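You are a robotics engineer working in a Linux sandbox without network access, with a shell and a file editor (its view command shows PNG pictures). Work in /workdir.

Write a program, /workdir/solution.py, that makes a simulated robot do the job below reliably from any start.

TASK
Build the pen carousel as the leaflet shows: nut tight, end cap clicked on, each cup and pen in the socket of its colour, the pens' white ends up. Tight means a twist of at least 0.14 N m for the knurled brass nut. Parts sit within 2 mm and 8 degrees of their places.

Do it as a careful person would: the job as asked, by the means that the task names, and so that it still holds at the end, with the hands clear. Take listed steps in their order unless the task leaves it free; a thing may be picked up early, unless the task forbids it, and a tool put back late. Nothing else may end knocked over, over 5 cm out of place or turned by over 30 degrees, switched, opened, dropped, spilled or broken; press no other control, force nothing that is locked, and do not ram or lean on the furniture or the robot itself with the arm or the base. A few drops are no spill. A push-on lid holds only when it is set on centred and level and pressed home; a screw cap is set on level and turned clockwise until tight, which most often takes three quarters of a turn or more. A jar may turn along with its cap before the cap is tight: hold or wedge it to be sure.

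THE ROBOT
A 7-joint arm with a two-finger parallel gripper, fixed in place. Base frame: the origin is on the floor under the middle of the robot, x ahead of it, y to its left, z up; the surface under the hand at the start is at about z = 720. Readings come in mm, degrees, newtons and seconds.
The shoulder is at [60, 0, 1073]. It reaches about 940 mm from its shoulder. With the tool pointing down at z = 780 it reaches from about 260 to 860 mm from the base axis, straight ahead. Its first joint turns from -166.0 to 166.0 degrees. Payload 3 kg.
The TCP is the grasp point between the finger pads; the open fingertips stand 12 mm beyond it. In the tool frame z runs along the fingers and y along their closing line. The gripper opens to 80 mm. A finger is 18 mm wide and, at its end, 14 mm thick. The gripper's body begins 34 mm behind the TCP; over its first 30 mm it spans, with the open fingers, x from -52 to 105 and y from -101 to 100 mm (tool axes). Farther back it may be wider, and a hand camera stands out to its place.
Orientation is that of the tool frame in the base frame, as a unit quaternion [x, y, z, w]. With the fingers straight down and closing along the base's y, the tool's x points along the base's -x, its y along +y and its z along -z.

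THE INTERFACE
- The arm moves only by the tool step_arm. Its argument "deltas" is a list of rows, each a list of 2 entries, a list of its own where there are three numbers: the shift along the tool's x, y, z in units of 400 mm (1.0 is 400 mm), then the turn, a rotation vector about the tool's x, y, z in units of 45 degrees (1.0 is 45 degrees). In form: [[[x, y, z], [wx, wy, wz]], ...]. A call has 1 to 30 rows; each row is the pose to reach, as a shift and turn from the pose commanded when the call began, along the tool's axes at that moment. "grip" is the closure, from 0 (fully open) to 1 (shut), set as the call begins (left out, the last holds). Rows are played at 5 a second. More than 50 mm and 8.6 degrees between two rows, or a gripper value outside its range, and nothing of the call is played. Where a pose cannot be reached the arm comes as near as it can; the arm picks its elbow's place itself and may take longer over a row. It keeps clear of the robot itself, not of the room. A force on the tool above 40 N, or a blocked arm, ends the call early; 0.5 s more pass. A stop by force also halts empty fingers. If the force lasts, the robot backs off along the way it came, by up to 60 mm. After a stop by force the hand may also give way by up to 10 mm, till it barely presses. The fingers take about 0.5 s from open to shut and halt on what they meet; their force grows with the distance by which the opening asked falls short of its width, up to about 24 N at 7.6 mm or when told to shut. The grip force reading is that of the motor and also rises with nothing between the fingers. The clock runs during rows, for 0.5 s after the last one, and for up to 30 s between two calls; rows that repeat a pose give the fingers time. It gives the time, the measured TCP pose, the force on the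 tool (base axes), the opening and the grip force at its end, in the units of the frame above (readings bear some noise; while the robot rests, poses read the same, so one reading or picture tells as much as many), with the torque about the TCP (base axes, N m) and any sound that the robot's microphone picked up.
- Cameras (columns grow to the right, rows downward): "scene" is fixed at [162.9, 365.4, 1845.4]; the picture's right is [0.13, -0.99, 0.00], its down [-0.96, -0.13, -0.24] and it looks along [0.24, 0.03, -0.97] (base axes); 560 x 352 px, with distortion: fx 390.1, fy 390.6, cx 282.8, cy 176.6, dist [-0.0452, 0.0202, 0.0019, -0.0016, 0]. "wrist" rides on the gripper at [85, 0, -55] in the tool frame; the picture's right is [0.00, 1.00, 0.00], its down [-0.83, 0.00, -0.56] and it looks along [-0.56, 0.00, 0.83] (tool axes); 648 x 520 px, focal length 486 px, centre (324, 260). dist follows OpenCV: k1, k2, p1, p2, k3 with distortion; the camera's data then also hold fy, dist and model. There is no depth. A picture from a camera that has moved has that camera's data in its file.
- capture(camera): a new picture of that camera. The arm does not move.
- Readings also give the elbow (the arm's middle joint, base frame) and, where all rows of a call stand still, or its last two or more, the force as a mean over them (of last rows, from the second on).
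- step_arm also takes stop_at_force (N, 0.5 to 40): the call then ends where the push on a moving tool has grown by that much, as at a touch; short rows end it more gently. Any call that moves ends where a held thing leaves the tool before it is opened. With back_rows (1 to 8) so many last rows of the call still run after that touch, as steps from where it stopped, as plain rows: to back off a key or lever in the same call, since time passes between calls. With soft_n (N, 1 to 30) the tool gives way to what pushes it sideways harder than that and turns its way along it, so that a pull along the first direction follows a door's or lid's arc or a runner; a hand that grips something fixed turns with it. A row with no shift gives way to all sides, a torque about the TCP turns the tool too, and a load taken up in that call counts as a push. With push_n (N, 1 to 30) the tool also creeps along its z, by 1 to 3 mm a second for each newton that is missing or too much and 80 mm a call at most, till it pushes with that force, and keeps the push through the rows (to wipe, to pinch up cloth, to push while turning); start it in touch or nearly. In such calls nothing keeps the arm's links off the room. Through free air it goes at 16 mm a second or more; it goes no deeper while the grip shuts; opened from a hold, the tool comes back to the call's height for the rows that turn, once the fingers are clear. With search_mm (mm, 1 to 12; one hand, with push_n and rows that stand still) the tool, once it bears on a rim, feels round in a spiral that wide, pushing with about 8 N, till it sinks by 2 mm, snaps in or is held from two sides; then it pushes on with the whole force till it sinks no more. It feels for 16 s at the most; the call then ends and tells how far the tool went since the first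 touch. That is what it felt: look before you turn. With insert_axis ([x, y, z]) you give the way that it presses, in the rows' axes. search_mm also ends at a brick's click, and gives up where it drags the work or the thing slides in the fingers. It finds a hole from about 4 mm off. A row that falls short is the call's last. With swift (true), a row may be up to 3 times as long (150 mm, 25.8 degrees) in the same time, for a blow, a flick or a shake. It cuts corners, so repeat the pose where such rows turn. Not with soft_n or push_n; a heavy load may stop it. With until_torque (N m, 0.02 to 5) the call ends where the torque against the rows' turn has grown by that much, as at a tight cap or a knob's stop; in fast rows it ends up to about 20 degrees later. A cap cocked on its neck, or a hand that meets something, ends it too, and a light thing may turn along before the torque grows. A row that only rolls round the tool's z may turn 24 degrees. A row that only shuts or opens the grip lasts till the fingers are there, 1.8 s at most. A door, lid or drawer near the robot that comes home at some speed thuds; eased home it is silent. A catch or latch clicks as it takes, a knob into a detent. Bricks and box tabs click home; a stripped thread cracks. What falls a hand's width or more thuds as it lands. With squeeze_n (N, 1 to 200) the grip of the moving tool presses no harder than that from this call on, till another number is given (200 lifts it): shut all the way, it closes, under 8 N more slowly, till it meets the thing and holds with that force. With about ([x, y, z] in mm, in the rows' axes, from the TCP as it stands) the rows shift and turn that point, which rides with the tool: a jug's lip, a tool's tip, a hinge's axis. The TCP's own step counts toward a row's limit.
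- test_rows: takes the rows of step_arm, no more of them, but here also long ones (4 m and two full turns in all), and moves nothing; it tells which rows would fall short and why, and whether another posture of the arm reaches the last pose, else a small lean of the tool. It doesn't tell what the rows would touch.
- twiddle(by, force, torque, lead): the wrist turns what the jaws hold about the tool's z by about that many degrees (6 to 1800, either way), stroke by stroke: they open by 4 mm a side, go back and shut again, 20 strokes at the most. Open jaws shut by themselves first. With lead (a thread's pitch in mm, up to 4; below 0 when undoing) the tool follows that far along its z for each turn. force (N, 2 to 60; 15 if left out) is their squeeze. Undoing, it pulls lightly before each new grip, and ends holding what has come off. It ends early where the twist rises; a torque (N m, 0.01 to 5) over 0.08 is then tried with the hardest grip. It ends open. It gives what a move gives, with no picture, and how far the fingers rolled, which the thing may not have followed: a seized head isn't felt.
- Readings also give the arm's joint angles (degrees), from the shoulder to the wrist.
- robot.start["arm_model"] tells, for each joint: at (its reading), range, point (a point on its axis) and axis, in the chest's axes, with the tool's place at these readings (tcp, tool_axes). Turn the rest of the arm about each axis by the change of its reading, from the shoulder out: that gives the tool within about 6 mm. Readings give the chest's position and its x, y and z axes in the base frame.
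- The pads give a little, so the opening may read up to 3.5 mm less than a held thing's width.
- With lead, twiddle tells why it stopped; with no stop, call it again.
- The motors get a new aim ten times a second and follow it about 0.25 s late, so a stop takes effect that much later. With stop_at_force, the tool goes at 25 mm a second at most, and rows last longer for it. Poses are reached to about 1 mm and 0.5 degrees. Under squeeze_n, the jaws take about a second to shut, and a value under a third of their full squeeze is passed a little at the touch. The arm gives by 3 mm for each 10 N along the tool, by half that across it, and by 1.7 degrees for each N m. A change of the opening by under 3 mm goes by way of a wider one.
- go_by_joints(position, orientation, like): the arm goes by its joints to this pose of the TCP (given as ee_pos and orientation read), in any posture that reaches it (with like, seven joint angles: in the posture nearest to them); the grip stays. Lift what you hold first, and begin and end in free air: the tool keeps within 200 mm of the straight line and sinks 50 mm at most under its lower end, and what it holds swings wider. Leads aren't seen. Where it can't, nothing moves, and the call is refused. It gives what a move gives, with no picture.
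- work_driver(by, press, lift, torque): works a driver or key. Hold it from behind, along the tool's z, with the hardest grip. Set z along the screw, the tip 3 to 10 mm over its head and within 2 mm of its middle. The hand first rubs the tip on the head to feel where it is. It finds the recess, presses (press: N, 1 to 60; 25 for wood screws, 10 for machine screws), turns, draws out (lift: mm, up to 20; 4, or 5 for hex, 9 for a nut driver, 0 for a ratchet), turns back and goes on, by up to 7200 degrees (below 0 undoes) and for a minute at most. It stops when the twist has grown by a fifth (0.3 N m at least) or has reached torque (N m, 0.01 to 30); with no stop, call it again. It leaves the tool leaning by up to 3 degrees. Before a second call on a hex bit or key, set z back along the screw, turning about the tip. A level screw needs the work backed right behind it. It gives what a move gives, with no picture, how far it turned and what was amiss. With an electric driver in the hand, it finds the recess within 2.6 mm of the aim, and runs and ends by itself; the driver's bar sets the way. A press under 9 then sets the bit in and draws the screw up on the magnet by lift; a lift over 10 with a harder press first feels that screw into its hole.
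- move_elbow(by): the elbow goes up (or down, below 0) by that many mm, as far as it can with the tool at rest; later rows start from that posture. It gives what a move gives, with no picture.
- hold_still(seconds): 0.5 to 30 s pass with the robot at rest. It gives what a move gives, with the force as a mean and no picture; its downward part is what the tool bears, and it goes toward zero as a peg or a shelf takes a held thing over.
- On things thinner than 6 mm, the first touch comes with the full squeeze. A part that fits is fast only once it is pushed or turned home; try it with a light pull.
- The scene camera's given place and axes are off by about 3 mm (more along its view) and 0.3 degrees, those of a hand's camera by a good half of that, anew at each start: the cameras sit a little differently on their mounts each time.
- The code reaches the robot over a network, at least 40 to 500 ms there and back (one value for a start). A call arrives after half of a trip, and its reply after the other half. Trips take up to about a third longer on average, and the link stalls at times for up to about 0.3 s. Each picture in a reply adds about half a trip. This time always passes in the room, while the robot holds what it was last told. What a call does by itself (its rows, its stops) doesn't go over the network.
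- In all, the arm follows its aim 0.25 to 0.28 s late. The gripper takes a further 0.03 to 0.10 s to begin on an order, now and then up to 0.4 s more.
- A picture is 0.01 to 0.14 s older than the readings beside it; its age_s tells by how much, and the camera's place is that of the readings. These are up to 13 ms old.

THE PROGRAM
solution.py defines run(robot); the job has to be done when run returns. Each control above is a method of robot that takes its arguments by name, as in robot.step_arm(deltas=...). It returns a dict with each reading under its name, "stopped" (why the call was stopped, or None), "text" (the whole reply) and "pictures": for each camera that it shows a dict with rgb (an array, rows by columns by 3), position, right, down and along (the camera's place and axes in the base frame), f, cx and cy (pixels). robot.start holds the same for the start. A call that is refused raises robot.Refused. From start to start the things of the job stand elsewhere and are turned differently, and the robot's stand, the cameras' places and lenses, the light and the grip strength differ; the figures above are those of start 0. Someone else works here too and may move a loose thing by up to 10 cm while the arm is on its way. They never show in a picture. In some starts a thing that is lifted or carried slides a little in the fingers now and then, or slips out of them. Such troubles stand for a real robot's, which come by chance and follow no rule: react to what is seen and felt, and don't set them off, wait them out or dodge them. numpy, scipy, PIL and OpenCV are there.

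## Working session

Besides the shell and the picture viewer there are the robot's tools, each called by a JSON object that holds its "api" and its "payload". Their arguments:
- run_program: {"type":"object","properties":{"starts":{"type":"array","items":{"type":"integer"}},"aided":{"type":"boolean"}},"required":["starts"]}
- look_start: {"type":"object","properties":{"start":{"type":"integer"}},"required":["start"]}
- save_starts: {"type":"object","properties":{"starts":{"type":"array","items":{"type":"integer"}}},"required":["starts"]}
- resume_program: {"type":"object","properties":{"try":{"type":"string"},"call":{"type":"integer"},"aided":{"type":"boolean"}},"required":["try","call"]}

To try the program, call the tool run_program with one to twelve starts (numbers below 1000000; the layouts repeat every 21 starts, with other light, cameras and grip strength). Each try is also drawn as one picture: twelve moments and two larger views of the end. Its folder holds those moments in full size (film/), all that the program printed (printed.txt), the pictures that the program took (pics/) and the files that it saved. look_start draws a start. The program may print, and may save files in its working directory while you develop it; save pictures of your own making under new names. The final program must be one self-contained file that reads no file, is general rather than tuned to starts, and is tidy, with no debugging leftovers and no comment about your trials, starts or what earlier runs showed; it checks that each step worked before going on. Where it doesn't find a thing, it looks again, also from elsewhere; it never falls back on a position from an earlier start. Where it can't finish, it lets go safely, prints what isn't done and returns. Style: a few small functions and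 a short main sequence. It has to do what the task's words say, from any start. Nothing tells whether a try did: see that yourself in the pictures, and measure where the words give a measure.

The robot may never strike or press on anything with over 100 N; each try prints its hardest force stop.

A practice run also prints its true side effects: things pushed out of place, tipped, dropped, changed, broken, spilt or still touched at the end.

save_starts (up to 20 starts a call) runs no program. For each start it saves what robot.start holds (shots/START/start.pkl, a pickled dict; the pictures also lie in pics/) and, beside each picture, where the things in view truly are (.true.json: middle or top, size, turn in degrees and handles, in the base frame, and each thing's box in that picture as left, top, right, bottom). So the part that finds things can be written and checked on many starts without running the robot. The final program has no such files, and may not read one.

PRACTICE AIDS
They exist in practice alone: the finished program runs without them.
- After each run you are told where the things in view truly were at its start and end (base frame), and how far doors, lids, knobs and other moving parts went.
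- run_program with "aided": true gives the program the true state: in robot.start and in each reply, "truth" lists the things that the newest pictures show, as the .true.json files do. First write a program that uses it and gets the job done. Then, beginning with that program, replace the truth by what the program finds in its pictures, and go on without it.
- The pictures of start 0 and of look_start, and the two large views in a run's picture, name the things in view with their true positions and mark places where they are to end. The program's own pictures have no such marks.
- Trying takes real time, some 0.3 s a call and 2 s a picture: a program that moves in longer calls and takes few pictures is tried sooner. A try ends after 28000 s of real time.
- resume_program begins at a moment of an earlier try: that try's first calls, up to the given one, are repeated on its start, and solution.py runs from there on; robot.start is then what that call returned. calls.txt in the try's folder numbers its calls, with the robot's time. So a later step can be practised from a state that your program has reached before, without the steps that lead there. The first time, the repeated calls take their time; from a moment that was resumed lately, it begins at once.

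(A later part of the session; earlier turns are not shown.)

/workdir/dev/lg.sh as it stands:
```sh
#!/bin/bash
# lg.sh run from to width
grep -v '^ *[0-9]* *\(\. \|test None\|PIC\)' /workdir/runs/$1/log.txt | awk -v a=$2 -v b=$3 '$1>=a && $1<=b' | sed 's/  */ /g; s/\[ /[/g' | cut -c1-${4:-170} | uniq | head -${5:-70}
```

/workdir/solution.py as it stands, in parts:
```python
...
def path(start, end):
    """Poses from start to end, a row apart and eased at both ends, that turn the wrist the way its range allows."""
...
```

```bash
cd /workdir && n=$(grep -n "> fit  blue pen" runs/027_start105/log.txt | head -1 | cut -d: -f1); tail -n +$n runs/027_start105/log.txt | sed 's/  */ /g; s/{.stop_at_force.: /{/' | grep -v "test None\|PIC" | sed -n 16,92p | cut -c1-150
```

```text
 470 > insert t=868
 471 < first_in_reach = [402.3 589.7 878.3]roll90tilt0.4 clear [14.2] 
 471 < best_way = [37.50,0] 
 472 . step7 [603.3, 410.8, 1029.4] F[-0.7, 0.4, -0.3] w11.3 j-6 
 473 . step13 [403.1, 590.9, 1028.8] F[-0.2, -0.1, -0.7] w11.3 j11 
 474 < measure_held = True in_tool [ -1.32 -0.46 127.18] axis [0.8 0.2] [0.75, 0.75]
 474 < measure_carousel = True turntable[414.5 558.5 744. ]-127.8/0.3 [0.94, 0.94, 0.95]
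 475 . step5 [402.6, 589.6, 935.8] F[0.1, 0.1, -0.5] w11.3 j11 
 476 < measure_held = True in_tool [ 0.47 -0.59 128.07] axis [-0.6 0.2] [0.77, 0.73]
 476 < measure_carousel = True turntable[414.7 558.4 744. ]-127.8/0.3 [0.96, 0.96, 0.96]
 477 . step2 [403.7, 589.1, 936.2] F[0.0, 0.5, -0.1] w11.3 j11 
 478 < measure_held = True in_tool [ 1.86 -0.61 128.97] axis [-1.8 0.2] [0.77, 0.69]
 478 < measure_carousel = True turntable[414.6 558.6 744. ]-127.8/0.3 [0.95, 0.95, 0.96]
 479 . step2 [404.3, 588.1, 936.9] F[0.1, 0.6, -0.7] w11.3 j12 
 480 < measure_held = True in_tool [ 3.53 -0.84 129.31] axis [-2.7 0.4] [0.71, 0.7]
 480 < measure_carousel = True turntable[414.6 558.6 744. ]-127.8/0.3 [0.96, 0.96, 0.96]
 481 . step2 [405.4, 588.1, 937.4] F[0.1, -0.1, -0.2] w11.3 j12 
 482 < measure_held = True in_tool [ -4.04 -0.56 126.41] axis [2.7 0.2] [0.61, 0.69]
 482 < measure_carousel = True turntable[414.5 558.6 744. ]-127.8/0.3 [0.95, 0.95, 0.95]
 483 . step3 [400.6, 590.7, 935.7] F[0.5, 0.4, 0.6] w11.3 j10 
 484 < measure_held = True in_tool [ -0.64 -0.58 126.61] axis [0.7 0.2] [0.78, 0.78]
 484 < measure_carousel = True turntable[414.4 558.6 744. ]-127.8/0.3 [0.96, 0.96, 0.96]
 484 ! insert Trouble("it won't go into its place")
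 484 ! fit Trouble("it won't go into its place")
 484 > recover blue pen[404.6 587.5 808.2]149.5/2.2 t=882
 484 > find_carousel t=882
 485 . step5 [400.5, 590.5, 1050.4] F[-0.1, -0.2, -0.3] w11.3 j12 
 486 . step8 [414.6, 559.1, 1050.8] F[2.0, -0.5, -0.2] w11.3 j4 
 487 < measure_carousel = True turntable[414.3 558.5 744. ]-127.9/0.3 [0.93, 0.93, 0.93]
 487 < find_carousel = None 
 487 < recover blue pen[414.6 559.1 923.2]102.5/0.2 = None 
 487 > fit blue pen[414.6 559.1 923.2]102.5/0.2 t=886
 487 > insert t=886
 488 < first_in_reach = [401.2 590.2 876.5]roll82tilt0.9 clear [13.0] 
 488 < best_way = [30.00,0] 
 489 . step7 [402.3, 590.6, 1049.8] F[0.2, 0.3, 0.6] w11.3 j11 
 490 . step3 [401.9, 590.3, 1027.3] F[0.5, -0.3, 0.3] w11.3 j11 
 491 < measure_held = True in_tool [ -1.07 -0.45 127.01] axis [0.8 0.1] [0.78, 0.78]
 491 < measure_carousel = True turntable[414.3 558.6 744. ]-127.8/0.3 [0.95, 0.95, 0.96]
 492 . step4 [401.6, 590.2, 935.2] F[0.0, 0.0, -0.2] w11.3 j9 
 493 < measure_held = True in_tool [ 1.51 -0.5 127.73] axis [-0.9 0.1] [0.79, 0.75]
 493 < measure_carousel = True turntable[414.6 558.7 744. ]-127.8/0.3 [0.96, 0.96, 0.97]
 494 . step2 [402.7, 588.7, 936.4] F[1.1, -0.3, 0.4] w11.3 j10 
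 495 < measure_held = True in_tool [ -0.39 -0.5 127.77] axis [-0. 0.1] [0.71, 0.73]
 495 < measure_carousel = True turntable[414.4 558.8 744. ]-127.8/0.3 [0.96, 0.96, 0.97]
 496 . step4 {7} [404.5, 588.1, 932.5] F[0.5, 0.5, -0.7] w11.3 j9 
 497 . step15 {7} [404.7, 588.2, 923.2] F[0.0, 0.9, -0.3] w11.3 j9 
 498 . step14 {9} [404.4, 588.1, 881.8] F[0.1, -0.1, 0.1] w11.3 j9 
 499 . step7 {5} [404.1, 587.9, 879.2] F[0.2, 0.0, 4.2] w11.3 j9 
 499 < enter = True 
 499 < insert = None 
 500 . step1 {'grip': 0.72} [404.5, 587.6, 877.0] F[0.5, -0.8, 0.5] w22.3 j9 
 501 . step4 [403.7, 588.2, 937.4] F[0.6, -0.1, -0.4] w22.3 j10 
 502 < measure_carousel = True turntable[414.5 558.7 744. ]-127.7/0.3 [0.96, 0.96, 0.96]
 502 < check blue pen[402. 589.2 749.9]142.0/0.3 = None [0.8]
 502 < fit blue pen[402. 589.2 749.9]142.0/0.3 = None 
 502 > fit purple pen[631.1 452.7 728. ]0.0/0.0 t=907
 502 > pick purple pen[631.1 452.7 728. ]0.0/0.0 t=907
 503 < first_in_reach = [631.1 452.7 856. ]roll22tilt-0.0 clear [37.0] 
 504 . step12 {'grip': 0.0} [631.3, 450.7, 937.2] F[0.2, 0.4, 0.1] w80.1 j-8 
 505 . step2 [630.5, 450.7, 926.7] F[-0.6, -0.7, -0.2] w80.1 j-8 
 506 < measure purple pen[631. 452.7 728. ]0.0/0.0 = True [0.72]
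 506 < locate purple pen[631. 452.7 728. ]0.0/0.0 = True 
 507 . step3 {'grip': 0.7} [630.6, 451.2, 889.7] F[0.0, -0.3, 0.1] w24.2 j-8 
 508 < measure purple pen[630.9 452.3 728. ]0.0/0.0 = True [0.72]
 509 . step2 [631.0, 450.2, 884.1] F[-0.6, 0.2, -0.1] w24.2 j-7 
 510 . step9 {8} [631.2, 450.6, 859.9] F[-0.4, 0.8, -0.1] w24.2 j-7 
 511 . step4 {5} [630.8, 450.8, 856.3] F[0.3, -0.4, 0.0] w24.2 j-7 
 512 . step1 {'grip': 1.0} [630.9, 450.8, 856.4] F[0.7, 0.4, 0.2] w11.1 j-7 
 512 < take purple pen[630.9 452.3 728. ]0.0/0.0 = None 
 512 < pick purple pen[630.9 452.3 728. ]0.0/0.0 = None 
 512 > insert t=922
 513 < first_in_reach = [381.8 563. 877.7]roll22tilt0.5 clear [8.7] 
 513 < best_way = [270.00,0] 
 514 . step6 [631.2, 451.4, 1029.5] F[0.3, 0.4, 0.4] w11.1 j-8 
 515 . step9 [382.3, 564.9, 1028.8] F[-0.3, 0.8, -0.2] w11.1 j-0 
 516 < measure_held = True in_tool [ -2.32 0.22 126.9 ] axis [ 0.6 -0.2] [0.76, 0.76]
```

```bash
cd /workdir && n=$(grep -n "> fit  nut" runs/027_start149/log.txt | head -1 | cut -d: -f1); tail -n +$n runs/027_start149/log.txt | sed 's/  */ /g; s/{.stop_at_force.: /{/' | grep -v "test None\|PIC" | sed -n 12,30p | cut -c1-230; dev/lg.sh 027_start149 215 300 150 40 | grep "examine\|search\|tighten\|check"
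```

```text
 268 . step3 {5} [693.6, 387.9, 738.5] F[-0.7, -0.7, 0.2] w39.9 j6 
 269 . step1 {'grip': 1.0} [693.5, 387.8, 738.0] F[-1.0, 0.3, 0.3] w27.3 j6 
 269 < take nut[694.1 388.8 720. ]0.0/0.0 = None 
 269 < pick nut[694.1 388.8 720. ]0.0/0.0 = None 
 269 > insert t=455
 270 < first_in_reach = [582.3 399.4 840.3]roll150tilt4.8 clear [37.0] 
 270 < best_way = [330.00,0] 
 271 . step6 [692.4, 388.0, 878.4] F[0.0, -0.6, 0.6] w0.0 j8 stopped in row 6: the held thing left the tool; the commanded pose is now the measured one
 271 ! insert Trouble('it slipped out of the fingers')
 271 ! fit Trouble('it slipped out of the fingers')
 271 > recover nut[694.1 388.8 720. ]0.0/0.0 t=457
 272 . step1 {'grip': 0.53} [692.7, 387.9, 877.9] F[-0.2, 0.0, -0.2] w38.2 j8 
 272 > search nut[693. 388.9 860.4]-179.9/0.2 t=458
 273 . step8 [691.9, 388.6, 1098.9] F[0.0, -0.3, 0.3] w38.2 j11 
 275 . step17 {'grip': 0.0} [310.4, 457.3, 1141.7] F[0.1, 0.2, 0.4] w80.4 j13 
 278 . step7 {'grip': 0.0} [449.3, 344.2, 1143.5] F[1.0, 0.0, -0.1] w80.4 j4 
 281 . step7 {'grip': 0.0} [544.2, 189.8, 1141.9] F[-0.6, 0.6, -0.9] w80.4 j-6 
 284 . step7 {'grip': 0.0} [580.4, 13.9, 1143.9] F[0.1, 0.3, -0.2] w80.4 j-15 
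 285 < identify = [] [0.83, 0.91, 0.92, 0.91, 0.89, 0.91, 0.8, 0.82, 0.74, 0.84, 0.83]
 233 < check ring[583. 399.3 796. ]-22.9/0.3 = None [0.9]
 259 < check collar[583.3 399.4 812. ]-157.6/0.3 = None [0.8]
```

View /workdir/runs/027_start149/film.png

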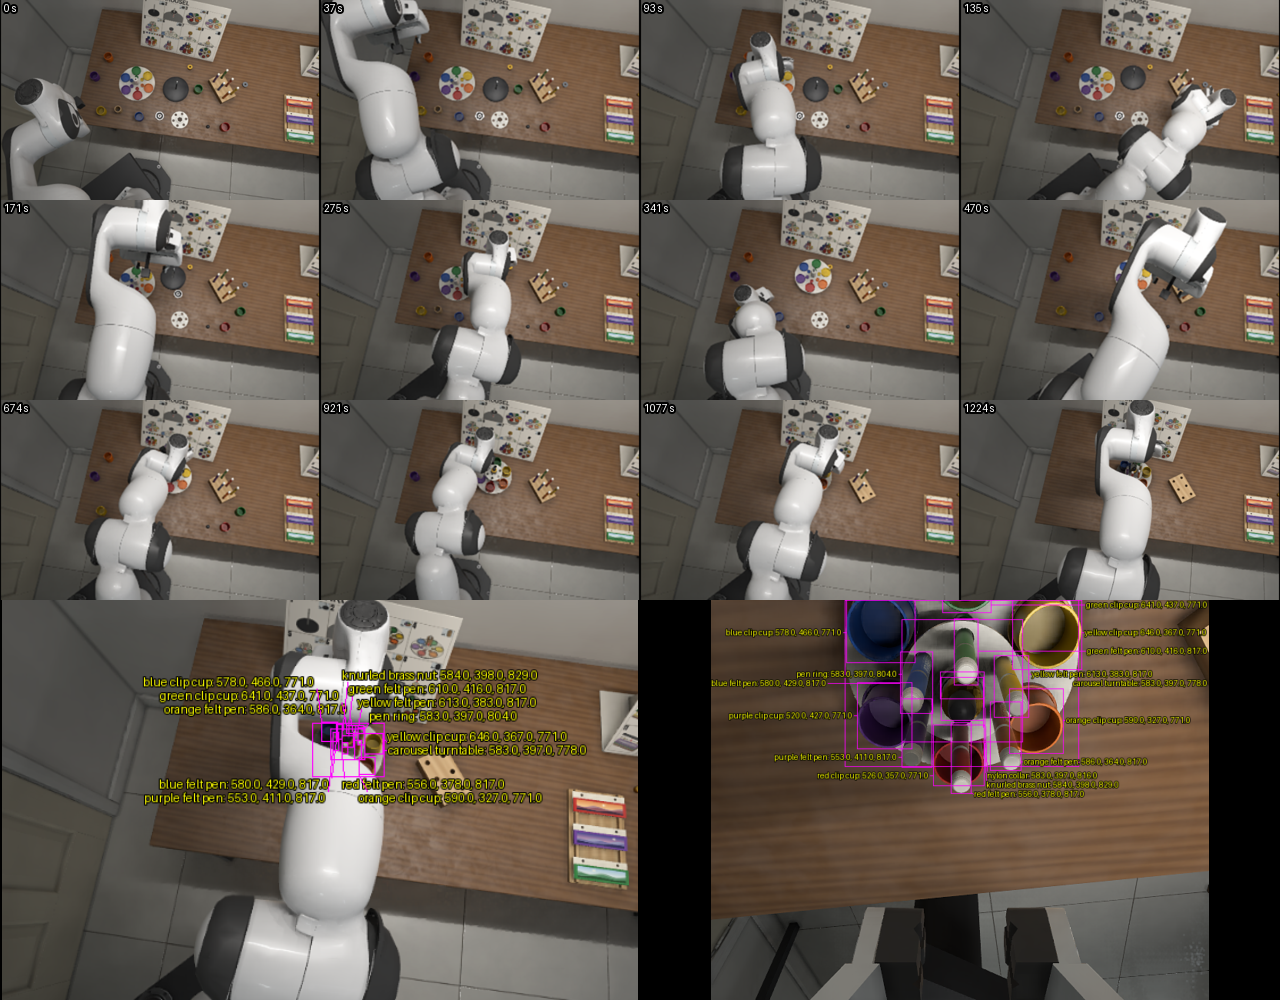

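```bash
cd /workdir && for d in runs/027_*; do echo $d torque:$(grep -c "rose to the torque" $d/log.txt) $(grep -o "heard: [a-z ]*" $d/log.txt | sort | uniq -c | tr -s ' \n' ' ') leant:$(grep -c "leant on" $d/log.txt); done; grep -h "twid" runs/027_start149/log.txt | cut -c1-420
```

```text
runs/027_start105 torque:1 1 heard: snap leant:0
runs/027_start127 torque:1 1 heard: snap leant:0
runs/027_start149 torque:1 1 heard: snap 1 heard: thud leant:0
runs/027_start171 torque:1 1 heard: snap leant:0
runs/027_start193 torque:1 1 heard: snap leant:0
runs/027_start215 torque:1 1 heard: snap leant:0
runs/027_start237 torque:1 1 heard: snap leant:0
runs/027_start259 torque:1 1 heard: snap leant:0
runs/027_start281 torque:1 1 heard: snap leant:0
runs/027_start303 torque:1 1 heard: snap leant:0
runs/027_start325 torque:1 1 heard: snap leant:0
runs/027_start347 torque:0 leant:0
 328   . twid0 {'by': 1800, 'force': 15, 'torque': 0.18, 'lead': 1.25} [583.5, 397.1, 839.5] F[-0.4, 0.0, -0.4] w42.8 j-18 fingers rolled: 1070.0|strokes: 7
 329   . twid0 {'by': 1800, 'force': 15, 'torque': 0.18, 'lead': 1.25} [583.5, 397.5, 837.4] F[0.0, 1.0, -0.3] w44.1 j-13 fingers rolled: 900.0|strokes: 6
 330   . twid0 {'by': 1800, 'force': 15, 'torque': 0.18, 'lead': 1.25} [583.4, 397.2, 837.2] F[-0.1, -0.1, 0.1] w43.2 j17 fingers rolled: 183.0|strokes: 4|stopped: the twist at the wrist rose to the torque asked for
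```

{"api": "run_program", "payload": {"starts": [20,368,369,391,413,435,457,479,501,523,546,568]}}

```text
start 20: the program ran to its end; ended at 944 s after 560 calls; force stops 0; side effects: none; picture: runs/028_start20/film.png
truly, at the start (base frame, mm): carousel foot middle [533.0, 425.0, 784.0], turned -112.0 degrees; sealed bearing middle [247.0, 407.0, 725.0], turned -74.0 degrees; carousel turntable middle [335.0, 637.0, 754.0], turned -41.0 degrees; wooden sleeve middle [360.0, 432.0, 743.0], turned 126.0 degrees; pen ring middle [462.0, 275.0, 728.0], turned -134.0 degrees; nylon collar middle [729.0, 433.0, 724.0], turned -158.0 degrees; red clip cup middle [540.0, 207.0, 741.0], turned -43.0 degrees; red felt pen middle [667.0, 267.0, 795.0], turned -45.0 degrees; orange clip cup middle [184.0, 745.0, 741.0], turned -115.0 degrees; orange felt pen middle [598.0, 265.0, 795.0], turned -45.0 degrees; yellow clip cup middle [145.0, 604.0, 741.0], turned -149.0 degrees; yellow felt pen middle [632.0, 231.0, 795.0], turned -45.0 degrees; green clip cup middle [751.0, 217.0, 741.0], turned 152.0 degrees; green felt pen middle [703.0, 302.0, 795.0], turned -45.0 degrees; blue clip cup middle [199.0, 486.0, 741.0], turned 134.0 degrees; blue felt pen middle [633.0, 301.0, 795.0], turned -45.0 degrees
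truly, at the end (base frame, mm): carousel turntable middle [532.0, 425.0, 778.0], turned -70.0 degrees; pen ring middle [532.0, 424.0, 804.0], turned -130.0 degrees; nylon collar middle [532.0, 425.0, 816.0], turned -153.0 degrees; red clip cup middle [467.0, 401.0, 771.0], turned -38.0 degrees; red felt pen middle [501.0, 414.0, 817.0], turned -24.0 degrees; orange clip cup middle [520.0, 356.0, 771.0], turned -162.0 degrees; orange felt pen middle [527.0, 392.0, 817.0], turned -10.0 degrees; yellow clip cup middle [586.0, 380.0, 771.0], turned -84.0 degrees; yellow felt pen middle [557.0, 404.0, 817.0], turned -85.0 degrees; green clip cup middle [598.0, 449.0, 771.0], turned -113.0 degrees; green felt pen middle [563.0, 436.0, 817.0], turned -63.0 degrees; blue clip cup middle [545.0, 494.0, 771.0], turned 147.0 degrees; blue felt pen middle [539.0, 457.0, 817.0], turned 39.0 degrees; purple clip cup middle [479.0, 470.0, 771.0], turned -169.0 degrees; purple felt pen middle [506.0, 446.0, 817.0], turned -48.0 degrees; knurled brass nut middle [533.0, 425.0, 829.0], turned 117.0 degrees
bearing: it slipped out of the fingers
The carousel is built.

start 368: the program ran to its end; ended at 933 s after 532 calls; force stops 0; side effects: none; picture: runs/028_start368/film.png
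truly, at the start (base frame, mm): carousel foot middle [523.0, 223.0, 784.0], turned -29.0 degrees; sealed bearing middle [350.0, 183.0, 725.0], turned -96.0 degrees; carousel turntable middle [518.0, 451.0, 754.0], turned -8.0 degrees; wooden sleeve middle [354.0, 75.0, 743.0], turned -69.0 degrees; pen ring middle [425.0, -147.0, 728.0], turned -96.0 degrees; nylon collar middle [535.0, 79.0, 724.0], turned 31.0 degrees; red clip cup middle [338.0, -53.0, 741.0], turned 122.0 degrees; red felt pen middle [550.0, -24.0, 795.0], turned -90.0 degrees; orange clip cup middle [354.0, 557.0, 741.0], turned 139.0 degrees; orange felt pen middle [500.0, 24.0, 795.0], turned -90.0 degrees; yellow clip cup middle [503.0, 654.0, 741.0], turned 38.0 degrees; yellow felt pen middle [500.0, -24.0, 795.0], turned -90.0 degrees; green clip cup middle [726.0, -50.0, 741.0], turned -41.0 degrees; green felt pen middle [600.0, -24.0, 795.0], turned -90.0 degrees; blue clip cup middle [335.0, 318.0, 741.0], turned -50.0 degrees; blue felt pen middle [550.0, 24.0, 795.0], turned -90.0 degrees
truly, at the end (base frame, mm): carousel turntable middle [522.0, 223.0, 778.0], turned -28.0 degrees; pen ring middle [523.0, 222.0, 804.0], turned -28.0 degrees; nylon collar middle [523.0, 223.0, 816.0], turned 47.0 degrees; red clip cup middle [489.0, 161.0, 771.0], turned 148.0 degrees; red felt pen middle [507.0, 193.0, 817.0], turned -58.0 degrees; orange clip cup middle [559.0, 163.0, 771.0], turned -154.0 degrees; orange felt pen middle [540.0, 195.0, 817.0], turned -141.0 degrees; yellow clip cup middle [592.0, 225.0, 771.0], turned 168.0 degrees; yellow felt pen middle [555.0, 223.0, 817.0], turned -58.0 degrees; green clip cup middle [556.0, 284.0, 771.0], turned 28.0 degrees; green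 felt pen middle [538.0, 252.0, 817.0], turned -31.0 degrees; blue clip cup middle [486.0, 283.0, 771.0], turned -145.0 degrees; blue felt pen middle [505.0, 251.0, 817.0], turned -125.0 degrees; purple clip cup middle [452.0, 221.0, 771.0], turned -16.0 degrees; purple felt pen middle [489.0, 221.0, 817.0], turned -23.0 degrees; knurled brass nut middle [523.0, 223.0, 829.0], turned -44.0 degrees
The carousel is built.

start 369: the program ran to its end; ended at 1060 s after 532 calls; force stops 0; side effects: none; picture: runs/028_start369/film.png
truly, at the start (base frame, mm): carousel foot middle [508.0, 383.0, 784.0], turned -42.0 degrees; sealed bearing middle [424.0, 288.0, 725.0], turned -40.0 degrees; carousel turntable middle [367.0, 549.0, 754.0], turned -30.0 degrees; wooden sleeve middle [147.0, 487.0, 743.0], turned 58.0 degrees; pen ring middle [485.0, 177.0, 728.0], turned -110.0 degrees; nylon collar middle [611.0, 437.0, 724.0], turned 159.0 degrees; red clip cup middle [674.0, 125.0, 741.0], turned -173.0 degrees; red felt pen middle [672.0, 244.0, 795.0], turned -40.0 degrees; orange clip cup middle [53.0, 555.0, 741.0], turned 135.0 degrees; orange felt pen middle [603.0, 237.0, 795.0], turned -40.0 degrees; yellow clip cup middle [170.0, 613.0, 741.0], turned -176.0 degrees; yellow felt pen middle [640.0, 206.0, 795.0], turned -40.0 degrees; green clip cup middle [723.0, 39.0, 741.0], turned -47.0 degrees; green felt pen middle [704.0, 283.0, 795.0], turned -40.0 degrees; blue clip cup middle [237.0, 404.0, 741.0], turned 78.0 degrees; blue felt pen middle [635.0, 275.0, 795.0], turned -40.0 degrees
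truly, at the end (base frame, mm): carousel turntable middle [509.0, 383.0, 778.0], turned -52.0 degrees; pen ring middle [508.0, 383.0, 804.0], turned -112.0 degrees; nylon collar middle [509.0, 383.0, 816.0], turned 165.0 degrees; red clip cup middle [453.0, 340.0, 771.0], turned -173.0 degrees; red felt pen middle [482.0, 362.0, 817.0], turned -24.0 degrees; orange clip cup middle [519.0, 313.0, 771.0], turned 120.0 degrees; orange felt pen middle [514.0, 351.0, 817.0], turned -85.0 degrees; yellow clip cup middle [573.0, 357.0, 771.0], turned -86.0 degrees; yellow felt pen middle [539.0, 371.0, 817.0], turned -55.0 degrees; green clip cup middle [564.0, 426.0, 771.0], turned 148.0 degrees; green felt pen middle [534.0, 403.0, 817.0], turned 21.0 degrees; blue clip cup middle [499.0, 453.0, 771.0], turned -64.0 degrees; blue felt pen middle [504.0, 416.0, 817.0], turned 43.0 degrees; purple clip cup middle [443.0, 409.0, 771.0], turned 136.0 degrees; purple felt pen middle [478.0, 395.0, 817.0], turned -24.0 degrees; knurled brass nut middle [508.0, 383.0, 829.0], turned 25.0 degrees
The carousel is built.

start 391: the program ran to its end; ended at 1093 s after 611 calls; force stops 0; side effects: none; picture: runs/028_start391/film.png
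truly, at the start (base frame, mm): carousel foot middle [508.0, 308.0, 784.0], turned -58.0 degrees; sealed bearing middle [335.0, 259.0, 725.0], turned -43.0 degrees; carousel turntable middle [281.0, 485.0, 754.0], turned 141.0 degrees; wooden sleeve middle [372.0, 341.0, 743.0], turned -45.0 degrees; pen ring middle [450.0, 130.0, 728.0], turned -73.0 degrees; nylon collar middle [609.0, 86.0, 724.0], turned 133.0 degrees; red clip cup middle [553.0, -5.0, 741.0], turned 173.0 degrees; red felt pen middle [704.0, 185.0, 795.0], turned -34.0 degrees; orange clip cup middle [318.0, 714.0, 741.0], turned -123.0 degrees; orange felt pen middle [636.0, 170.0, 795.0], turned -34.0 degrees; yellow clip cup middle [139.0, 592.0, 741.0], turned 47.0 degrees; yellow felt pen middle [676.0, 143.0, 795.0], turned -34.0 degrees; green clip cup middle [829.0, 143.0, 741.0], turned -148.0 degrees; green felt pen middle [732.0, 226.0, 795.0], turned -34.0 degrees; blue clip cup middle [222.0, 299.0, 741.0], turned 87.0 degrees; blue felt pen middle [664.0, 212.0, 795.0], turned -34.0 degrees
truly, at the end (base frame, mm): carousel turntable middle [507.0, 308.0, 778.0], turned 115.0 degrees; pen ring middle [507.0, 307.0, 804.0], turned -67.0 degrees; nylon collar middle [507.0, 307.0, 816.0], turned 156.0 degrees; red clip cup middle [570.0, 337.0, 771.0], turned -36.0 degrees; red felt pen middle [537.0, 321.0, 818.0], turned -17.0 degrees; orange clip cup middle [514.0, 377.0, 771.0], turned 21.0 degrees; orange felt pen middle [510.0, 340.0, 817.0], turned 73.0 degrees; yellow clip cup middle [449.0, 348.0, 771.0], turned -64.0 degrees; yellow felt pen middle [480.0, 327.0, 817.0], turned -58.0 degrees; green clip cup middle [443.0, 279.0, 771.0], turned -145.0 degrees; green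 felt pen middle [477.0, 294.0, 818.0], turned 13.0 degrees; blue clip cup middle [501.0, 237.0, 771.0], turned 119.0 degrees; blue felt pen middle [503.0, 275.0, 817.0], turned 51.0 degrees; purple clip cup middle [564.0, 267.0, 771.0], turned 14.0 degrees; purple felt pen middle [534.0, 288.0, 817.0], turned -18.0 degrees; knurled brass nut middle [508.0, 308.0, 829.0], turned -49.0 degrees
yellow pen: it isn't where it was
purple pen: it slipped out of the fingers
The carousel is built.

start 413: the program ran to its end; ended at 942 s after 518 calls; force stops 0; side effects: none; picture: runs/028_start413/film.png
truly, at the start (base frame, mm): carousel foot middle [437.0, 480.0, 784.0], turned -47.0 degrees; sealed bearing middle [195.0, 428.0, 725.0], turned -51.0 degrees; carousel turntable middle [289.0, 634.0, 754.0], turned -35.0 degrees; wooden sleeve middle [484.0, 598.0, 743.0], turned 98.0 degrees; pen ring middle [403.0, 267.0, 728.0], turned 150.0 degrees; nylon collar middle [633.0, 486.0, 724.0], turned 88.0 degrees; red clip cup middle [598.0, 87.0, 741.0], turned 160.0 degrees; red felt pen middle [589.0, 322.0, 795.0], turned -40.0 degrees; orange clip cup middle [71.0, 713.0, 741.0], turned 110.0 degrees; orange felt pen middle [520.0, 315.0, 795.0], turned -40.0 degrees; yellow clip cup middle [202.0, 785.0, 741.0], turned -123.0 degrees; yellow felt pen middle [557.0, 284.0, 795.0], turned -40.0 degrees; green clip cup middle [662.0, 233.0, 741.0], turned -25.0 degrees; green felt pen middle [621.0, 360.0, 795.0], turned -40.0 degrees; blue clip cup middle [349.0, 367.0, 741.0], turned 88.0 degrees; blue felt pen middle [552.0, 353.0, 795.0], turned -40.0 degrees
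truly, at the end (base frame, mm): carousel turntable middle [437.0, 479.0, 778.0], turned -51.0 degrees; pen ring middle [437.0, 479.0, 804.0], turned -170.0 degrees; nylon collar middle [437.0, 479.0, 816.0], turned 99.0 degrees; red clip cup middle [383.0, 435.0, 771.0], turned -160.0 degrees; red felt pen middle [412.0, 458.0, 817.0], turned -46.0 degrees; orange clip cup middle [448.0, 410.0, 771.0], turned 127.0 degrees; orange felt pen middle [442.0, 446.0, 817.0], turned 6.0 degrees; yellow clip cup middle [503.0, 454.0, 771.0], turned -40.0 degrees; yellow felt pen middle [467.0, 467.0, 817.0], turned -68.0 degrees; green clip cup middle [492.0, 523.0, 771.0], turned -151.0 degrees; green felt pen middle [462.0, 500.0, 818.0], turned -45.0 degrees; blue clip cup middle [426.0, 547.0, 771.0], turned -165.0 degrees; blue felt pen middle [431.0, 512.0, 817.0], turned 37.0 degrees; purple clip cup middle [371.0, 504.0, 771.0], turned -75.0 degrees; purple felt pen middle [405.0, 490.0, 817.0], turned -31.0 degrees; knurled brass nut middle [437.0, 480.0, 829.0], turned 92.0 degrees
The carousel is built.

start 435: the program ran to its end; ended at 1056 s after 594 calls; force stops 0; side effects: none; picture: runs/028_start435/film.png
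truly, at the start (base frame, mm): carousel foot middle [512.0, 559.0, 784.0], turned -51.0 degrees; sealed bearing middle [184.0, 499.0, 725.0], turned 177.0 degrees; carousel turntable middle [362.0, 713.0, 754.0], turned -30.0 degrees; wooden sleeve middle [624.0, 515.0, 743.0], turned -49.0 degrees; pen ring middle [484.0, 295.0, 728.0], turned -31.0 degrees; nylon collar middle [380.0, 395.0, 724.0], turned 177.0 degrees; red clip cup middle [732.0, 235.0, 741.0], turned -11.0 degrees; red felt pen middle [630.0, 345.0, 795.0], turned -72.0 degrees; orange clip cup middle [205.0, 629.0, 741.0], turned -24.0 degrees; orange felt pen middle [568.0, 375.0, 795.0], turned -72.0 degrees; yellow clip cup middle [149.0, 749.0, 741.0], turned -138.0 degrees; yellow felt pen middle [583.0, 329.0, 795.0], turned -72.0 degrees; green clip cup middle [636.0, 169.0, 741.0], turned 117.0 degrees; green felt pen middle [678.0, 360.0, 795.0], turned -72.0 degrees; blue clip cup middle [281.0, 562.0, 741.0], turned -52.0 degrees; blue felt pen middle [616.0, 390.0, 795.0], turned -72.0 degrees
truly, at the end (base frame, mm): carousel turntable middle [511.0, 559.0, 778.0], turned -44.0 degrees; pen ring middle [511.0, 558.0, 804.0], turned 16.0 degrees; nylon collar middle [512.0, 559.0, 816.0], turned 177.0 degrees; red clip cup middle [463.0, 509.0, 771.0], turned 28.0 degrees; red felt pen middle [488.0, 535.0, 817.0], turned -49.0 degrees; orange clip cup middle [530.0, 491.0, 771.0], turned 14.0 degrees; orange felt pen middle [521.0, 527.0, 817.0], turned 11.0 degrees; yellow clip cup middle [579.0, 541.0, 771.0], turned -47.0 degrees; yellow felt pen middle [543.0, 551.0, 817.0], turned -94.0 degrees; green clip cup middle [561.0, 609.0, 771.0], turned -55.0 degrees; green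 felt pen middle [535.0, 582.0, 817.0], turned -49.0 degrees; blue clip cup middle [493.0, 627.0, 771.0], turned 174.0 degrees; blue felt pen middle [502.0, 591.0, 817.0], turned 19.0 degrees; purple clip cup middle [444.0, 576.0, 771.0], turned 23.0 degrees; purple felt pen middle [480.0, 567.0, 817.0], turned -49.0 degrees; knurled brass nut middle [512.0, 559.0, 829.0], turned -58.0 degrees
nut: it isn't where it was
The carousel is built.

start 457: the program ran to its end; ended at 932 s after 543 calls; force stops 0; side effects: none; picture: runs/028_start457/film.png
truly, at the start (base frame, mm): carousel foot middle [444.0, 450.0, 784.0], turned -46.0 degrees; sealed bearing middle [224.0, 345.0, 725.0], turned 49.0 degrees; carousel turntable middle [254.0, 633.0, 754.0], turned -22.0 degrees; wooden sleeve middle [277.0, 415.0, 743.0], turned -115.0 degrees; pen ring middle [462.0, 233.0, 728.0], turned -91.0 degrees; nylon collar middle [580.0, 506.0, 724.0], turned -57.0 degrees; red clip cup middle [698.0, 203.0, 741.0], turned 130.0 degrees; red felt pen middle [664.0, 332.0, 795.0], turned -55.0 degrees; orange clip cup middle [111.0, 516.0, 741.0], turned -86.0 degrees; orange felt pen middle [596.0, 342.0, 795.0], turned -55.0 degrees; yellow clip cup middle [191.0, 821.0, 741.0], turned 124.0 degrees; yellow felt pen middle [623.0, 303.0, 795.0], turned -55.0 degrees; green clip cup middle [531.0, 144.0, 741.0], turned 32.0 degrees; green felt pen middle [705.0, 361.0, 795.0], turned -55.0 degrees; blue felt pen middle [637.0, 371.0, 795.0], turned -55.0 degrees; purple clip cup middle [130.0, 761.0, 741.0], turned 33.0 degrees
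truly, at the end (base frame, mm): carousel turntable middle [443.0, 449.0, 778.0], turned -42.0 degrees; pen ring middle [443.0, 449.0, 804.0], turned -41.0 degrees; nylon collar middle [443.0, 449.0, 816.0], turned -42.0 degrees; red clip cup middle [396.0, 397.0, 771.0], turned 173.0 degrees; red felt pen middle [421.0, 424.0, 817.0], turned -39.0 degrees; orange clip cup middle [464.0, 382.0, 771.0], turned -53.0 degrees; orange felt pen middle [453.0, 417.0, 817.0], turned 7.0 degrees; yellow clip cup middle [512.0, 435.0, 771.0], turned -140.0 degrees; yellow felt pen middle [475.0, 442.0, 817.0], turned -71.0 degrees; green clip cup middle [490.0, 501.0, 771.0], turned -139.0 degrees; green felt pen middle [465.0, 473.0, 817.0], turned -37.0 degrees; blue clip cup middle [422.0, 516.0, 771.0], turned 18.0 degrees; blue felt pen middle [433.0, 480.0, 817.0], turned 38.0 degrees; purple clip cup middle [375.0, 465.0, 771.0], turned -87.0 degrees; purple felt pen middle [411.0, 456.0, 817.0], turned -31.0 degrees; knurled brass nut middle [443.0, 450.0, 829.0], turned 14.0 degrees
The carousel is built.

start 479: the program ran to its end; ended at 1003 s after 578 calls; force stops 0; side effects: none; picture: runs/028_start479/film.png
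truly, at the start (base frame, mm): carousel foot middle [430.0, 564.0, 784.0], turned -45.0 degrees; sealed bearing middle [279.0, 511.0, 725.0], turned -41.0 degrees; carousel turntable middle [325.0, 764.0, 754.0], turned -43.0 degrees; wooden sleeve middle [332.0, 444.0, 743.0], turned 138.0 degrees; pen ring middle [405.0, 382.0, 728.0], turned 168.0 degrees; nylon collar middle [522.0, 490.0, 724.0], turned 143.0 degrees; red clip cup middle [716.0, 275.0, 741.0], turned 89.0 degrees; red felt pen middle [615.0, 430.0, 795.0], turned -47.0 degrees; orange clip cup middle [168.0, 605.0, 741.0], turned 116.0 degrees; orange felt pen middle [546.0, 432.0, 795.0], turned -47.0 degrees; yellow clip cup middle [156.0, 807.0, 741.0], turned -84.0 degrees; yellow felt pen middle [579.0, 397.0, 795.0], turned -47.0 degrees; green clip cup middle [765.0, 410.0, 741.0], turned 36.0 degrees; green felt pen middle [652.0, 464.0, 795.0], turned -47.0 degrees; blue clip cup middle [204.0, 535.0, 741.0], turned -15.0 degrees; blue felt pen middle [583.0, 466.0, 795.0], turned -47.0 degrees
truly, at the end (base frame, mm): carousel turntable middle [431.0, 564.0, 778.0], turned -59.0 degrees; pen ring middle [431.0, 564.0, 804.0], turned -180.0 degrees; nylon collar middle [430.0, 564.0, 816.0], turned 158.0 degrees; red clip cup middle [370.0, 528.0, 771.0], turned 105.0 degrees; red felt pen middle [402.0, 547.0, 817.0], turned -54.0 degrees; orange clip cup middle [432.0, 494.0, 771.0], turned 139.0 degrees; orange felt pen middle [431.0, 531.0, 817.0], turned -2.0 degrees; yellow clip cup middle [492.0, 530.0, 771.0], turned -16.0 degrees; yellow felt pen middle [459.0, 548.0, 817.0], turned -91.0 degrees; green clip cup middle [491.0, 600.0, 771.0], turned -127.0 degrees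; green felt pen middle [459.0, 580.0, 817.0], turned -54.0 degrees; blue clip cup middle [430.0, 634.0, 771.0], turned 128.0 degrees; blue felt pen middle [431.0, 597.0, 817.0], turned 21.0 degrees; purple clip cup middle [370.0, 597.0, 771.0], turned 25.0 degrees; purple felt pen middle [402.0, 580.0, 817.0], turned -47.0 degrees; knurled brass nut middle [430.0, 564.0, 829.0], turned 47.0 degrees
sleeve: it isn't where it was
The carousel is built.

start 501: the program ran to its end; ended at 1128 s after 605 calls; force stops 0; side effects: none; picture: runs/028_start501/film.png
truly, at the start (base frame, mm): carousel foot middle [592.0, 399.0, 784.0], turned -114.0 degrees; sealed bearing middle [272.0, 419.0, 725.0], turned 166.0 degrees; carousel turntable middle [406.0, 568.0, 754.0], turned 128.0 degrees; wooden sleeve middle [485.0, 325.0, 743.0], turned -130.0 degrees; pen ring middle [529.0, 244.0, 728.0], turned -51.0 degrees; nylon collar middle [625.0, 77.0, 724.0], turned 9.0 degrees; red clip cup middle [574.0, 159.0, 741.0], turned -53.0 degrees; red felt pen middle [759.0, 229.0, 795.0], turned -15.0 degrees; orange clip cup middle [285.0, 742.0, 741.0], turned -153.0 degrees; orange felt pen middle [700.0, 193.0, 795.0], turned -15.0 degrees; yellow clip cup middle [225.0, 646.0, 741.0], turned -33.0 degrees; yellow felt pen middle [746.0, 181.0, 795.0], turned -15.0 degrees; green clip cup middle [785.0, 45.0, 741.0], turned 114.0 degrees; green felt pen middle [773.0, 277.0, 795.0], turned -15.0 degrees; blue clip cup middle [401.0, 362.0, 741.0], turned -46.0 degrees; blue felt pen middle [713.0, 242.0, 795.0], turned -15.0 degrees
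truly, at the end (base frame, mm): carousel turntable middle [592.0, 398.0, 778.0], turned 106.0 degrees; pen ring middle [592.0, 398.0, 804.0], turned -14.0 degrees; nylon collar middle [592.0, 398.0, 816.0], turned 39.0 degrees; red clip cup middle [659.0, 417.0, 771.0], turned 61.0 degrees; red felt pen middle [623.0, 407.0, 817.0], turned 0.0 degrees; orange clip cup middle [609.0, 465.0, 771.0], turned 28.0 degrees; orange felt pen middle [600.0, 430.0, 817.0], turned 53.0 degrees; yellow clip cup middle [542.0, 447.0, 771.0], turned -146.0 degrees; yellow felt pen middle [568.0, 421.0, 817.0], turned -52.0 degrees; green clip cup middle [524.0, 380.0, 771.0], turned 138.0 degrees; green felt pen middle [559.0, 389.0, 817.0], turned 9.0 degrees; blue clip cup middle [574.0, 330.0, 771.0], turned -8.0 degrees; blue felt pen middle [584.0, 366.0, 817.0], turned 68.0 degrees; purple clip cup middle [642.0, 349.0, 771.0], turned -31.0 degrees; purple felt pen middle [615.0, 375.0, 817.0], turned -15.0 degrees; knurled brass nut middle [592.0, 399.0, 829.0], turned -125.0 degrees
orange cup: it slipped out of the fingers
The carousel is built.

start 523: the program ran to its end; ended at 1122 s after 536 calls; force stops 0; side effects: none; picture: runs/028_start523/film.png
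truly, at the start (base frame, mm): carousel foot middle [505.0, 428.0, 784.0], turned -42.0 degrees; sealed bearing middle [283.0, 275.0, 725.0], turned 168.0 degrees; carousel turntable middle [335.0, 556.0, 754.0], turned -33.0 degrees; wooden sleeve middle [632.0, 389.0, 743.0], turned 72.0 degrees; pen ring middle [474.0, 189.0, 728.0], turned -171.0 degrees; nylon collar middle [689.0, 426.0, 724.0], turned 112.0 degrees; red clip cup middle [538.0, 74.0, 741.0], turned 158.0 degrees; red felt pen middle [660.0, 253.0, 795.0], turned -50.0 degrees; orange clip cup middle [132.0, 494.0, 741.0], turned 118.0 degrees; orange felt pen middle [591.0, 258.0, 795.0], turned -50.0 degrees; yellow clip cup middle [142.0, 666.0, 741.0], turned -151.0 degrees; yellow felt pen middle [622.0, 221.0, 795.0], turned -50.0 degrees; green clip cup middle [603.0, 127.0, 741.0], turned 151.0 degrees; green felt pen middle [698.0, 286.0, 795.0], turned -50.0 degrees; blue clip cup middle [387.0, 364.0, 741.0], turned -118.0 degrees; blue felt pen middle [629.0, 290.0, 795.0], turned -50.0 degrees
truly, at the end (base frame, mm): carousel turntable middle [505.0, 428.0, 778.0], turned -55.0 degrees; pen ring middle [505.0, 427.0, 804.0], turned -174.0 degrees; nylon collar middle [505.0, 427.0, 816.0], turned 117.0 degrees; red clip cup middle [448.0, 388.0, 771.0], turned -168.0 degrees; red felt pen middle [477.0, 408.0, 817.0], turned -52.0 degrees; orange clip cup middle [511.0, 358.0, 771.0], turned 79.0 degrees; orange felt pen middle [508.0, 394.0, 817.0], turned 0.0 degrees; yellow clip cup middle [568.0, 398.0, 771.0], turned -71.0 degrees; yellow felt pen middle [534.0, 414.0, 817.0], turned -74.0 degrees; green clip cup middle [562.0, 467.0, 771.0], turned 6.0 degrees;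 green felt pen middle [532.0, 446.0, 817.0], turned -53.0 degrees; blue clip cup middle [499.0, 497.0, 771.0], turned -52.0 degrees; blue felt pen middle [501.0, 460.0, 817.0], turned 30.0 degrees; purple clip cup middle [441.0, 458.0, 771.0], turned 92.0 degrees; purple felt pen middle [474.0, 441.0, 817.0], turned -31.0 degrees; knurled brass nut middle [505.0, 428.0, 829.0], turned -170.0 degrees
The carousel is built.

start 546: the program ran to its end; ended at 961 s after 566 calls; force stops 0; side effects: none; picture: runs/028_start546/film.png
truly, at the start (base frame, mm): carousel foot middle [414.0, 559.0, 784.0], turned -44.0 degrees; sealed bearing middle [257.0, 467.0, 725.0], turned 38.0 degrees; carousel turntable middle [272.0, 718.0, 754.0], turned -25.0 degrees; wooden sleeve middle [508.0, 337.0, 743.0], turned 123.0 degrees; pen ring middle [378.0, 369.0, 728.0], turned -91.0 degrees; nylon collar middle [753.0, 334.0, 724.0], turned -29.0 degrees; red clip cup middle [446.0, 248.0, 741.0], turned -127.0 degrees; red felt pen middle [643.0, 384.0, 795.0], turned -34.0 degrees; orange clip cup middle [100.0, 645.0, 741.0], turned 124.0 degrees; orange felt pen middle [575.0, 369.0, 795.0], turned -34.0 degrees; yellow clip cup middle [102.0, 798.0, 741.0], turned -165.0 degrees; yellow felt pen middle [615.0, 343.0, 795.0], turned -34.0 degrees; green clip cup middle [673.0, 175.0, 741.0], turned -146.0 degrees; green felt pen middle [671.0, 425.0, 795.0], turned -34.0 degrees; blue clip cup middle [180.0, 554.0, 741.0], turned 29.0 degrees; blue felt pen middle [603.0, 411.0, 795.0], turned -34.0 degrees
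truly, at the end (base frame, mm): carousel turntable middle [413.0, 559.0, 778.0], turned -36.0 degrees; wooden sleeve middle [413.0, 559.0, 773.0], turned 146.0 degrees; pen ring middle [414.0, 559.0, 804.0], turned -97.0 degrees; nylon collar middle [414.0, 558.0, 816.0], turned 4.0 degrees; red clip cup middle [373.0, 502.0, 771.0], turned -95.0 degrees; red felt pen middle [394.0, 532.0, 817.0], turned -10.0 degrees; orange clip cup middle [442.0, 495.0, 771.0], turned 173.0 degrees; orange felt pen middle [427.0, 529.0, 817.0], turned 20.0 degrees; yellow clip cup middle [483.0, 552.0, 771.0], turned -67.0 degrees; yellow felt pen middle [447.0, 555.0, 817.0], turned -48.0 degrees; green clip cup middle [454.0, 616.0, 771.0], turned 51.0 degrees; green felt pen middle [432.0, 585.0, 817.0], turned 36.0 degrees; blue clip cup middle [385.0, 622.0, 771.0], turned -104.0 degrees; blue felt pen middle [400.0, 589.0, 818.0], turned 50.0 degrees; purple clip cup middle [344.0, 565.0, 771.0], turned 121.0 degrees; purple felt pen middle [381.0, 562.0, 817.0], turned -10.0 degrees
orange cup: it isn't where it was
The carousel is built.

start 568: the program ran to its end; ended at 1220 s after 573 calls; force stops 0; side effects: none; picture: runs/028_start568/film.png
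truly, at the start (base frame, mm): carousel foot middle [439.0, 506.0, 784.0], turned -43.0 degrees; sealed bearing middle [385.0, 382.0, 725.0], turned -50.0 degrees; carousel turntable middle [244.0, 611.0, 754.0], turned -30.0 degrees; wooden sleeve middle [435.0, 187.0, 743.0], turned -31.0 degrees; pen ring middle [546.0, 415.0, 728.0], turned 138.0 degrees; nylon collar middle [676.0, 255.0, 724.0], turned -42.0 degrees; red clip cup middle [499.0, 253.0, 741.0], turned -106.0 degrees; red felt pen middle [621.0, 297.0, 795.0], turned -47.0 degrees; orange clip cup middle [146.0, 454.0, 741.0], turned 153.0 degrees; orange felt pen middle [552.0, 297.0, 795.0], turned -47.0 degrees; yellow clip cup middle [189.0, 815.0, 741.0], turned -131.0 degrees; yellow felt pen middle [585.0, 262.0, 795.0], turned -47.0 degrees; green clip cup middle [523.0, 169.0, 741.0], turned 147.0 degrees; green felt pen middle [657.0, 331.0, 795.0], turned -47.0 degrees; blue clip cup middle [291.0, 352.0, 741.0], turned -68.0 degrees; blue felt pen middle [588.0, 331.0, 795.0], turned -47.0 degrees
truly, at the end (base frame, mm): carousel turntable middle [439.0, 505.0, 778.0], turned -51.0 degrees; wooden sleeve middle [438.0, 505.0, 773.0], turned 0.0 degrees; pen ring middle [439.0, 505.0, 804.0], turned 128.0 degrees; nylon collar middle [439.0, 505.0, 816.0], turned -21.0 degrees; red clip cup middle [384.0, 462.0, 771.0], turned -112.0 degrees; red felt pen middle [413.0, 484.0, 817.0], turned -46.0 degrees; orange clip cup middle [449.0, 435.0, 771.0], turned -177.0 degrees; orange felt pen middle [444.0, 473.0, 817.0], turned 6.0 degrees; yellow clip cup middle [505.0, 480.0, 771.0], turned -41.0 degrees; yellow felt pen middle [469.0, 493.0, 817.0], turned -68.0 degrees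; green clip cup middle [493.0, 549.0, 771.0], turned -4.0 degrees; green felt pen middle [464.0, 526.0, 817.0], turned -46.0 degrees; blue clip cup middle [429.0, 574.0, 771.0], turned -10.0 degrees; blue felt pen middle [435.0, 538.0, 817.0], turned 36.0 degrees; purple clip cup middle [373.0, 531.0, 771.0], turned -5.0 degrees; purple felt pen middle [408.0, 517.0, 817.0], turned -31.0 degrees
green cup: it isn't where it was
The carousel is built.
```

```bash
cd /workdir; md5sum solution.py dev/final_028.py runs/028_start20/solution.py; sort -k2 -n dev/mem.log | head -1; tail -1 dev/mem.log; pkill -f "seq 1500"; cat > dev/t42.py <<'E'
import numpy as np,glob,cv2,os
# turntable x y yaw, then cup and pen xy from red to purple, as the run's reply gave them
D={20:(532,425,-70,467,401,501,414,520,356,527,392,586,380,557,404,598,449,563,436,545,494,539,457,479,470,506,446),
368:(522,223,-28,489,161,507,193,559,163,540,195,592,225,555,223,556,284,538,252,486,283,505,251,452,221,489,221),
369:(509,383,-52,453,340,482,362,519,313,514,351,573,357,539,371,564,426,534,403,499,453,504,416,443,409,478,395),
391:(507,308,115,570,337,537,321,514,377,510,340,449,348,480,327,443,279,477,294,501,237,503,275,564,267,534,288),
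413:(437,479,-51,383,435,412,458,448,410,442,446,503,454,467,467,492,523,462,500,426,547,431,512,371,504,405,490),
435:(511,559,-44,463,509,488,535,530,491,521,527,579,541,543,551,561,609,535,582,493,627,502,591,444,576,480,567),
457:(443,449,-42,396,397,421,424,464,382,453,417,512,435,475,442,490,501,465,473,422,516,433,480,375,465,411,456),
479:(431,564,-59,370,528,402,547,432,494,431,531,492,530,459,548,491,600,459,580,430,634,431,597,370,597,402,580),
501:(592,398,106,659,417,623,407,609,465,600,430,542,447,568,421,524,380,559,389,574,330,584,366,642,349,615,375),
523:(505,428,-55,448,388,477,408,511,358,508,394,568,398,534,414,562,467,532,446,499,497,501,460,441,458,474,441),
546:(413,559,-36,373,502,394,532,442,495,427,529,483,552,447,555,454,616,432,585,385,622,400,589,344,565,381,562),
568:(439,505,-51,384,462,413,484,449,435,444,473,505,480,469,493,493,549,464,526,429,574,435,538,373,531,408,517)}
ims=[]
for s,d in D.items():
    p=np.reshape(d[3:],(6,2,2))@(1,1j); g=d[0]+1j*d[1]+np.outer(np.exp(1j*np.radians(d[2]-90+60*np.arange(6))),(70,33))
    print(s,'worst cup/pen error',abs(p-g).max(0).round(1))
    fs=sorted(glob.glob(f'runs/028_start{s}/pics/*wrist.png'),key=lambda f:int(os.path.basename(f).split('_')[0]))
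    im=cv2.resize(cv2.imread(fs[-2]),(486,390),interpolation=cv2.INTER_AREA); cv2.putText(im,str(s),(6,22),0,.7,(0,255,255),2); ims.append(im)
cv2.imwrite('v/a.png',np.vstack([np.hstack(ims[i:i+4]) for i in (0,4,8)]))
E
python dev/t42.py
```

```text
55935dac6de508b039ce668b29cd2e8d  solution.py
55935dac6de508b039ce668b29cd2e8d  dev/final_028.py
55935dac6de508b039ce668b29cd2e8d  runs/028_start20/solution.py
14:40:11 1248 oom_kill 1
15:06:12 3649 oom_kill 1
20 worst cup/pen error [0.8 1.4]
368 worst cup/pen error [1.4 1.2]
369 worst cup/pen error [1.1 1.2]
391 worst cup/pen error [1.3 1.1]
413 worst cup/pen error [1.1 1.5]
435 worst cup/pen error [1.5 1.3]
457 worst cup/pen error [1.5 0.6]
479 worst cup/pen error [1. 1.]
501 worst cup/pen error [1.5 1.3]
523 worst cup/pen error [1.2 1.4]
546 worst cup/pen error [1.5 1.3]
568 worst cup/pen error [1.3 1.2]
```

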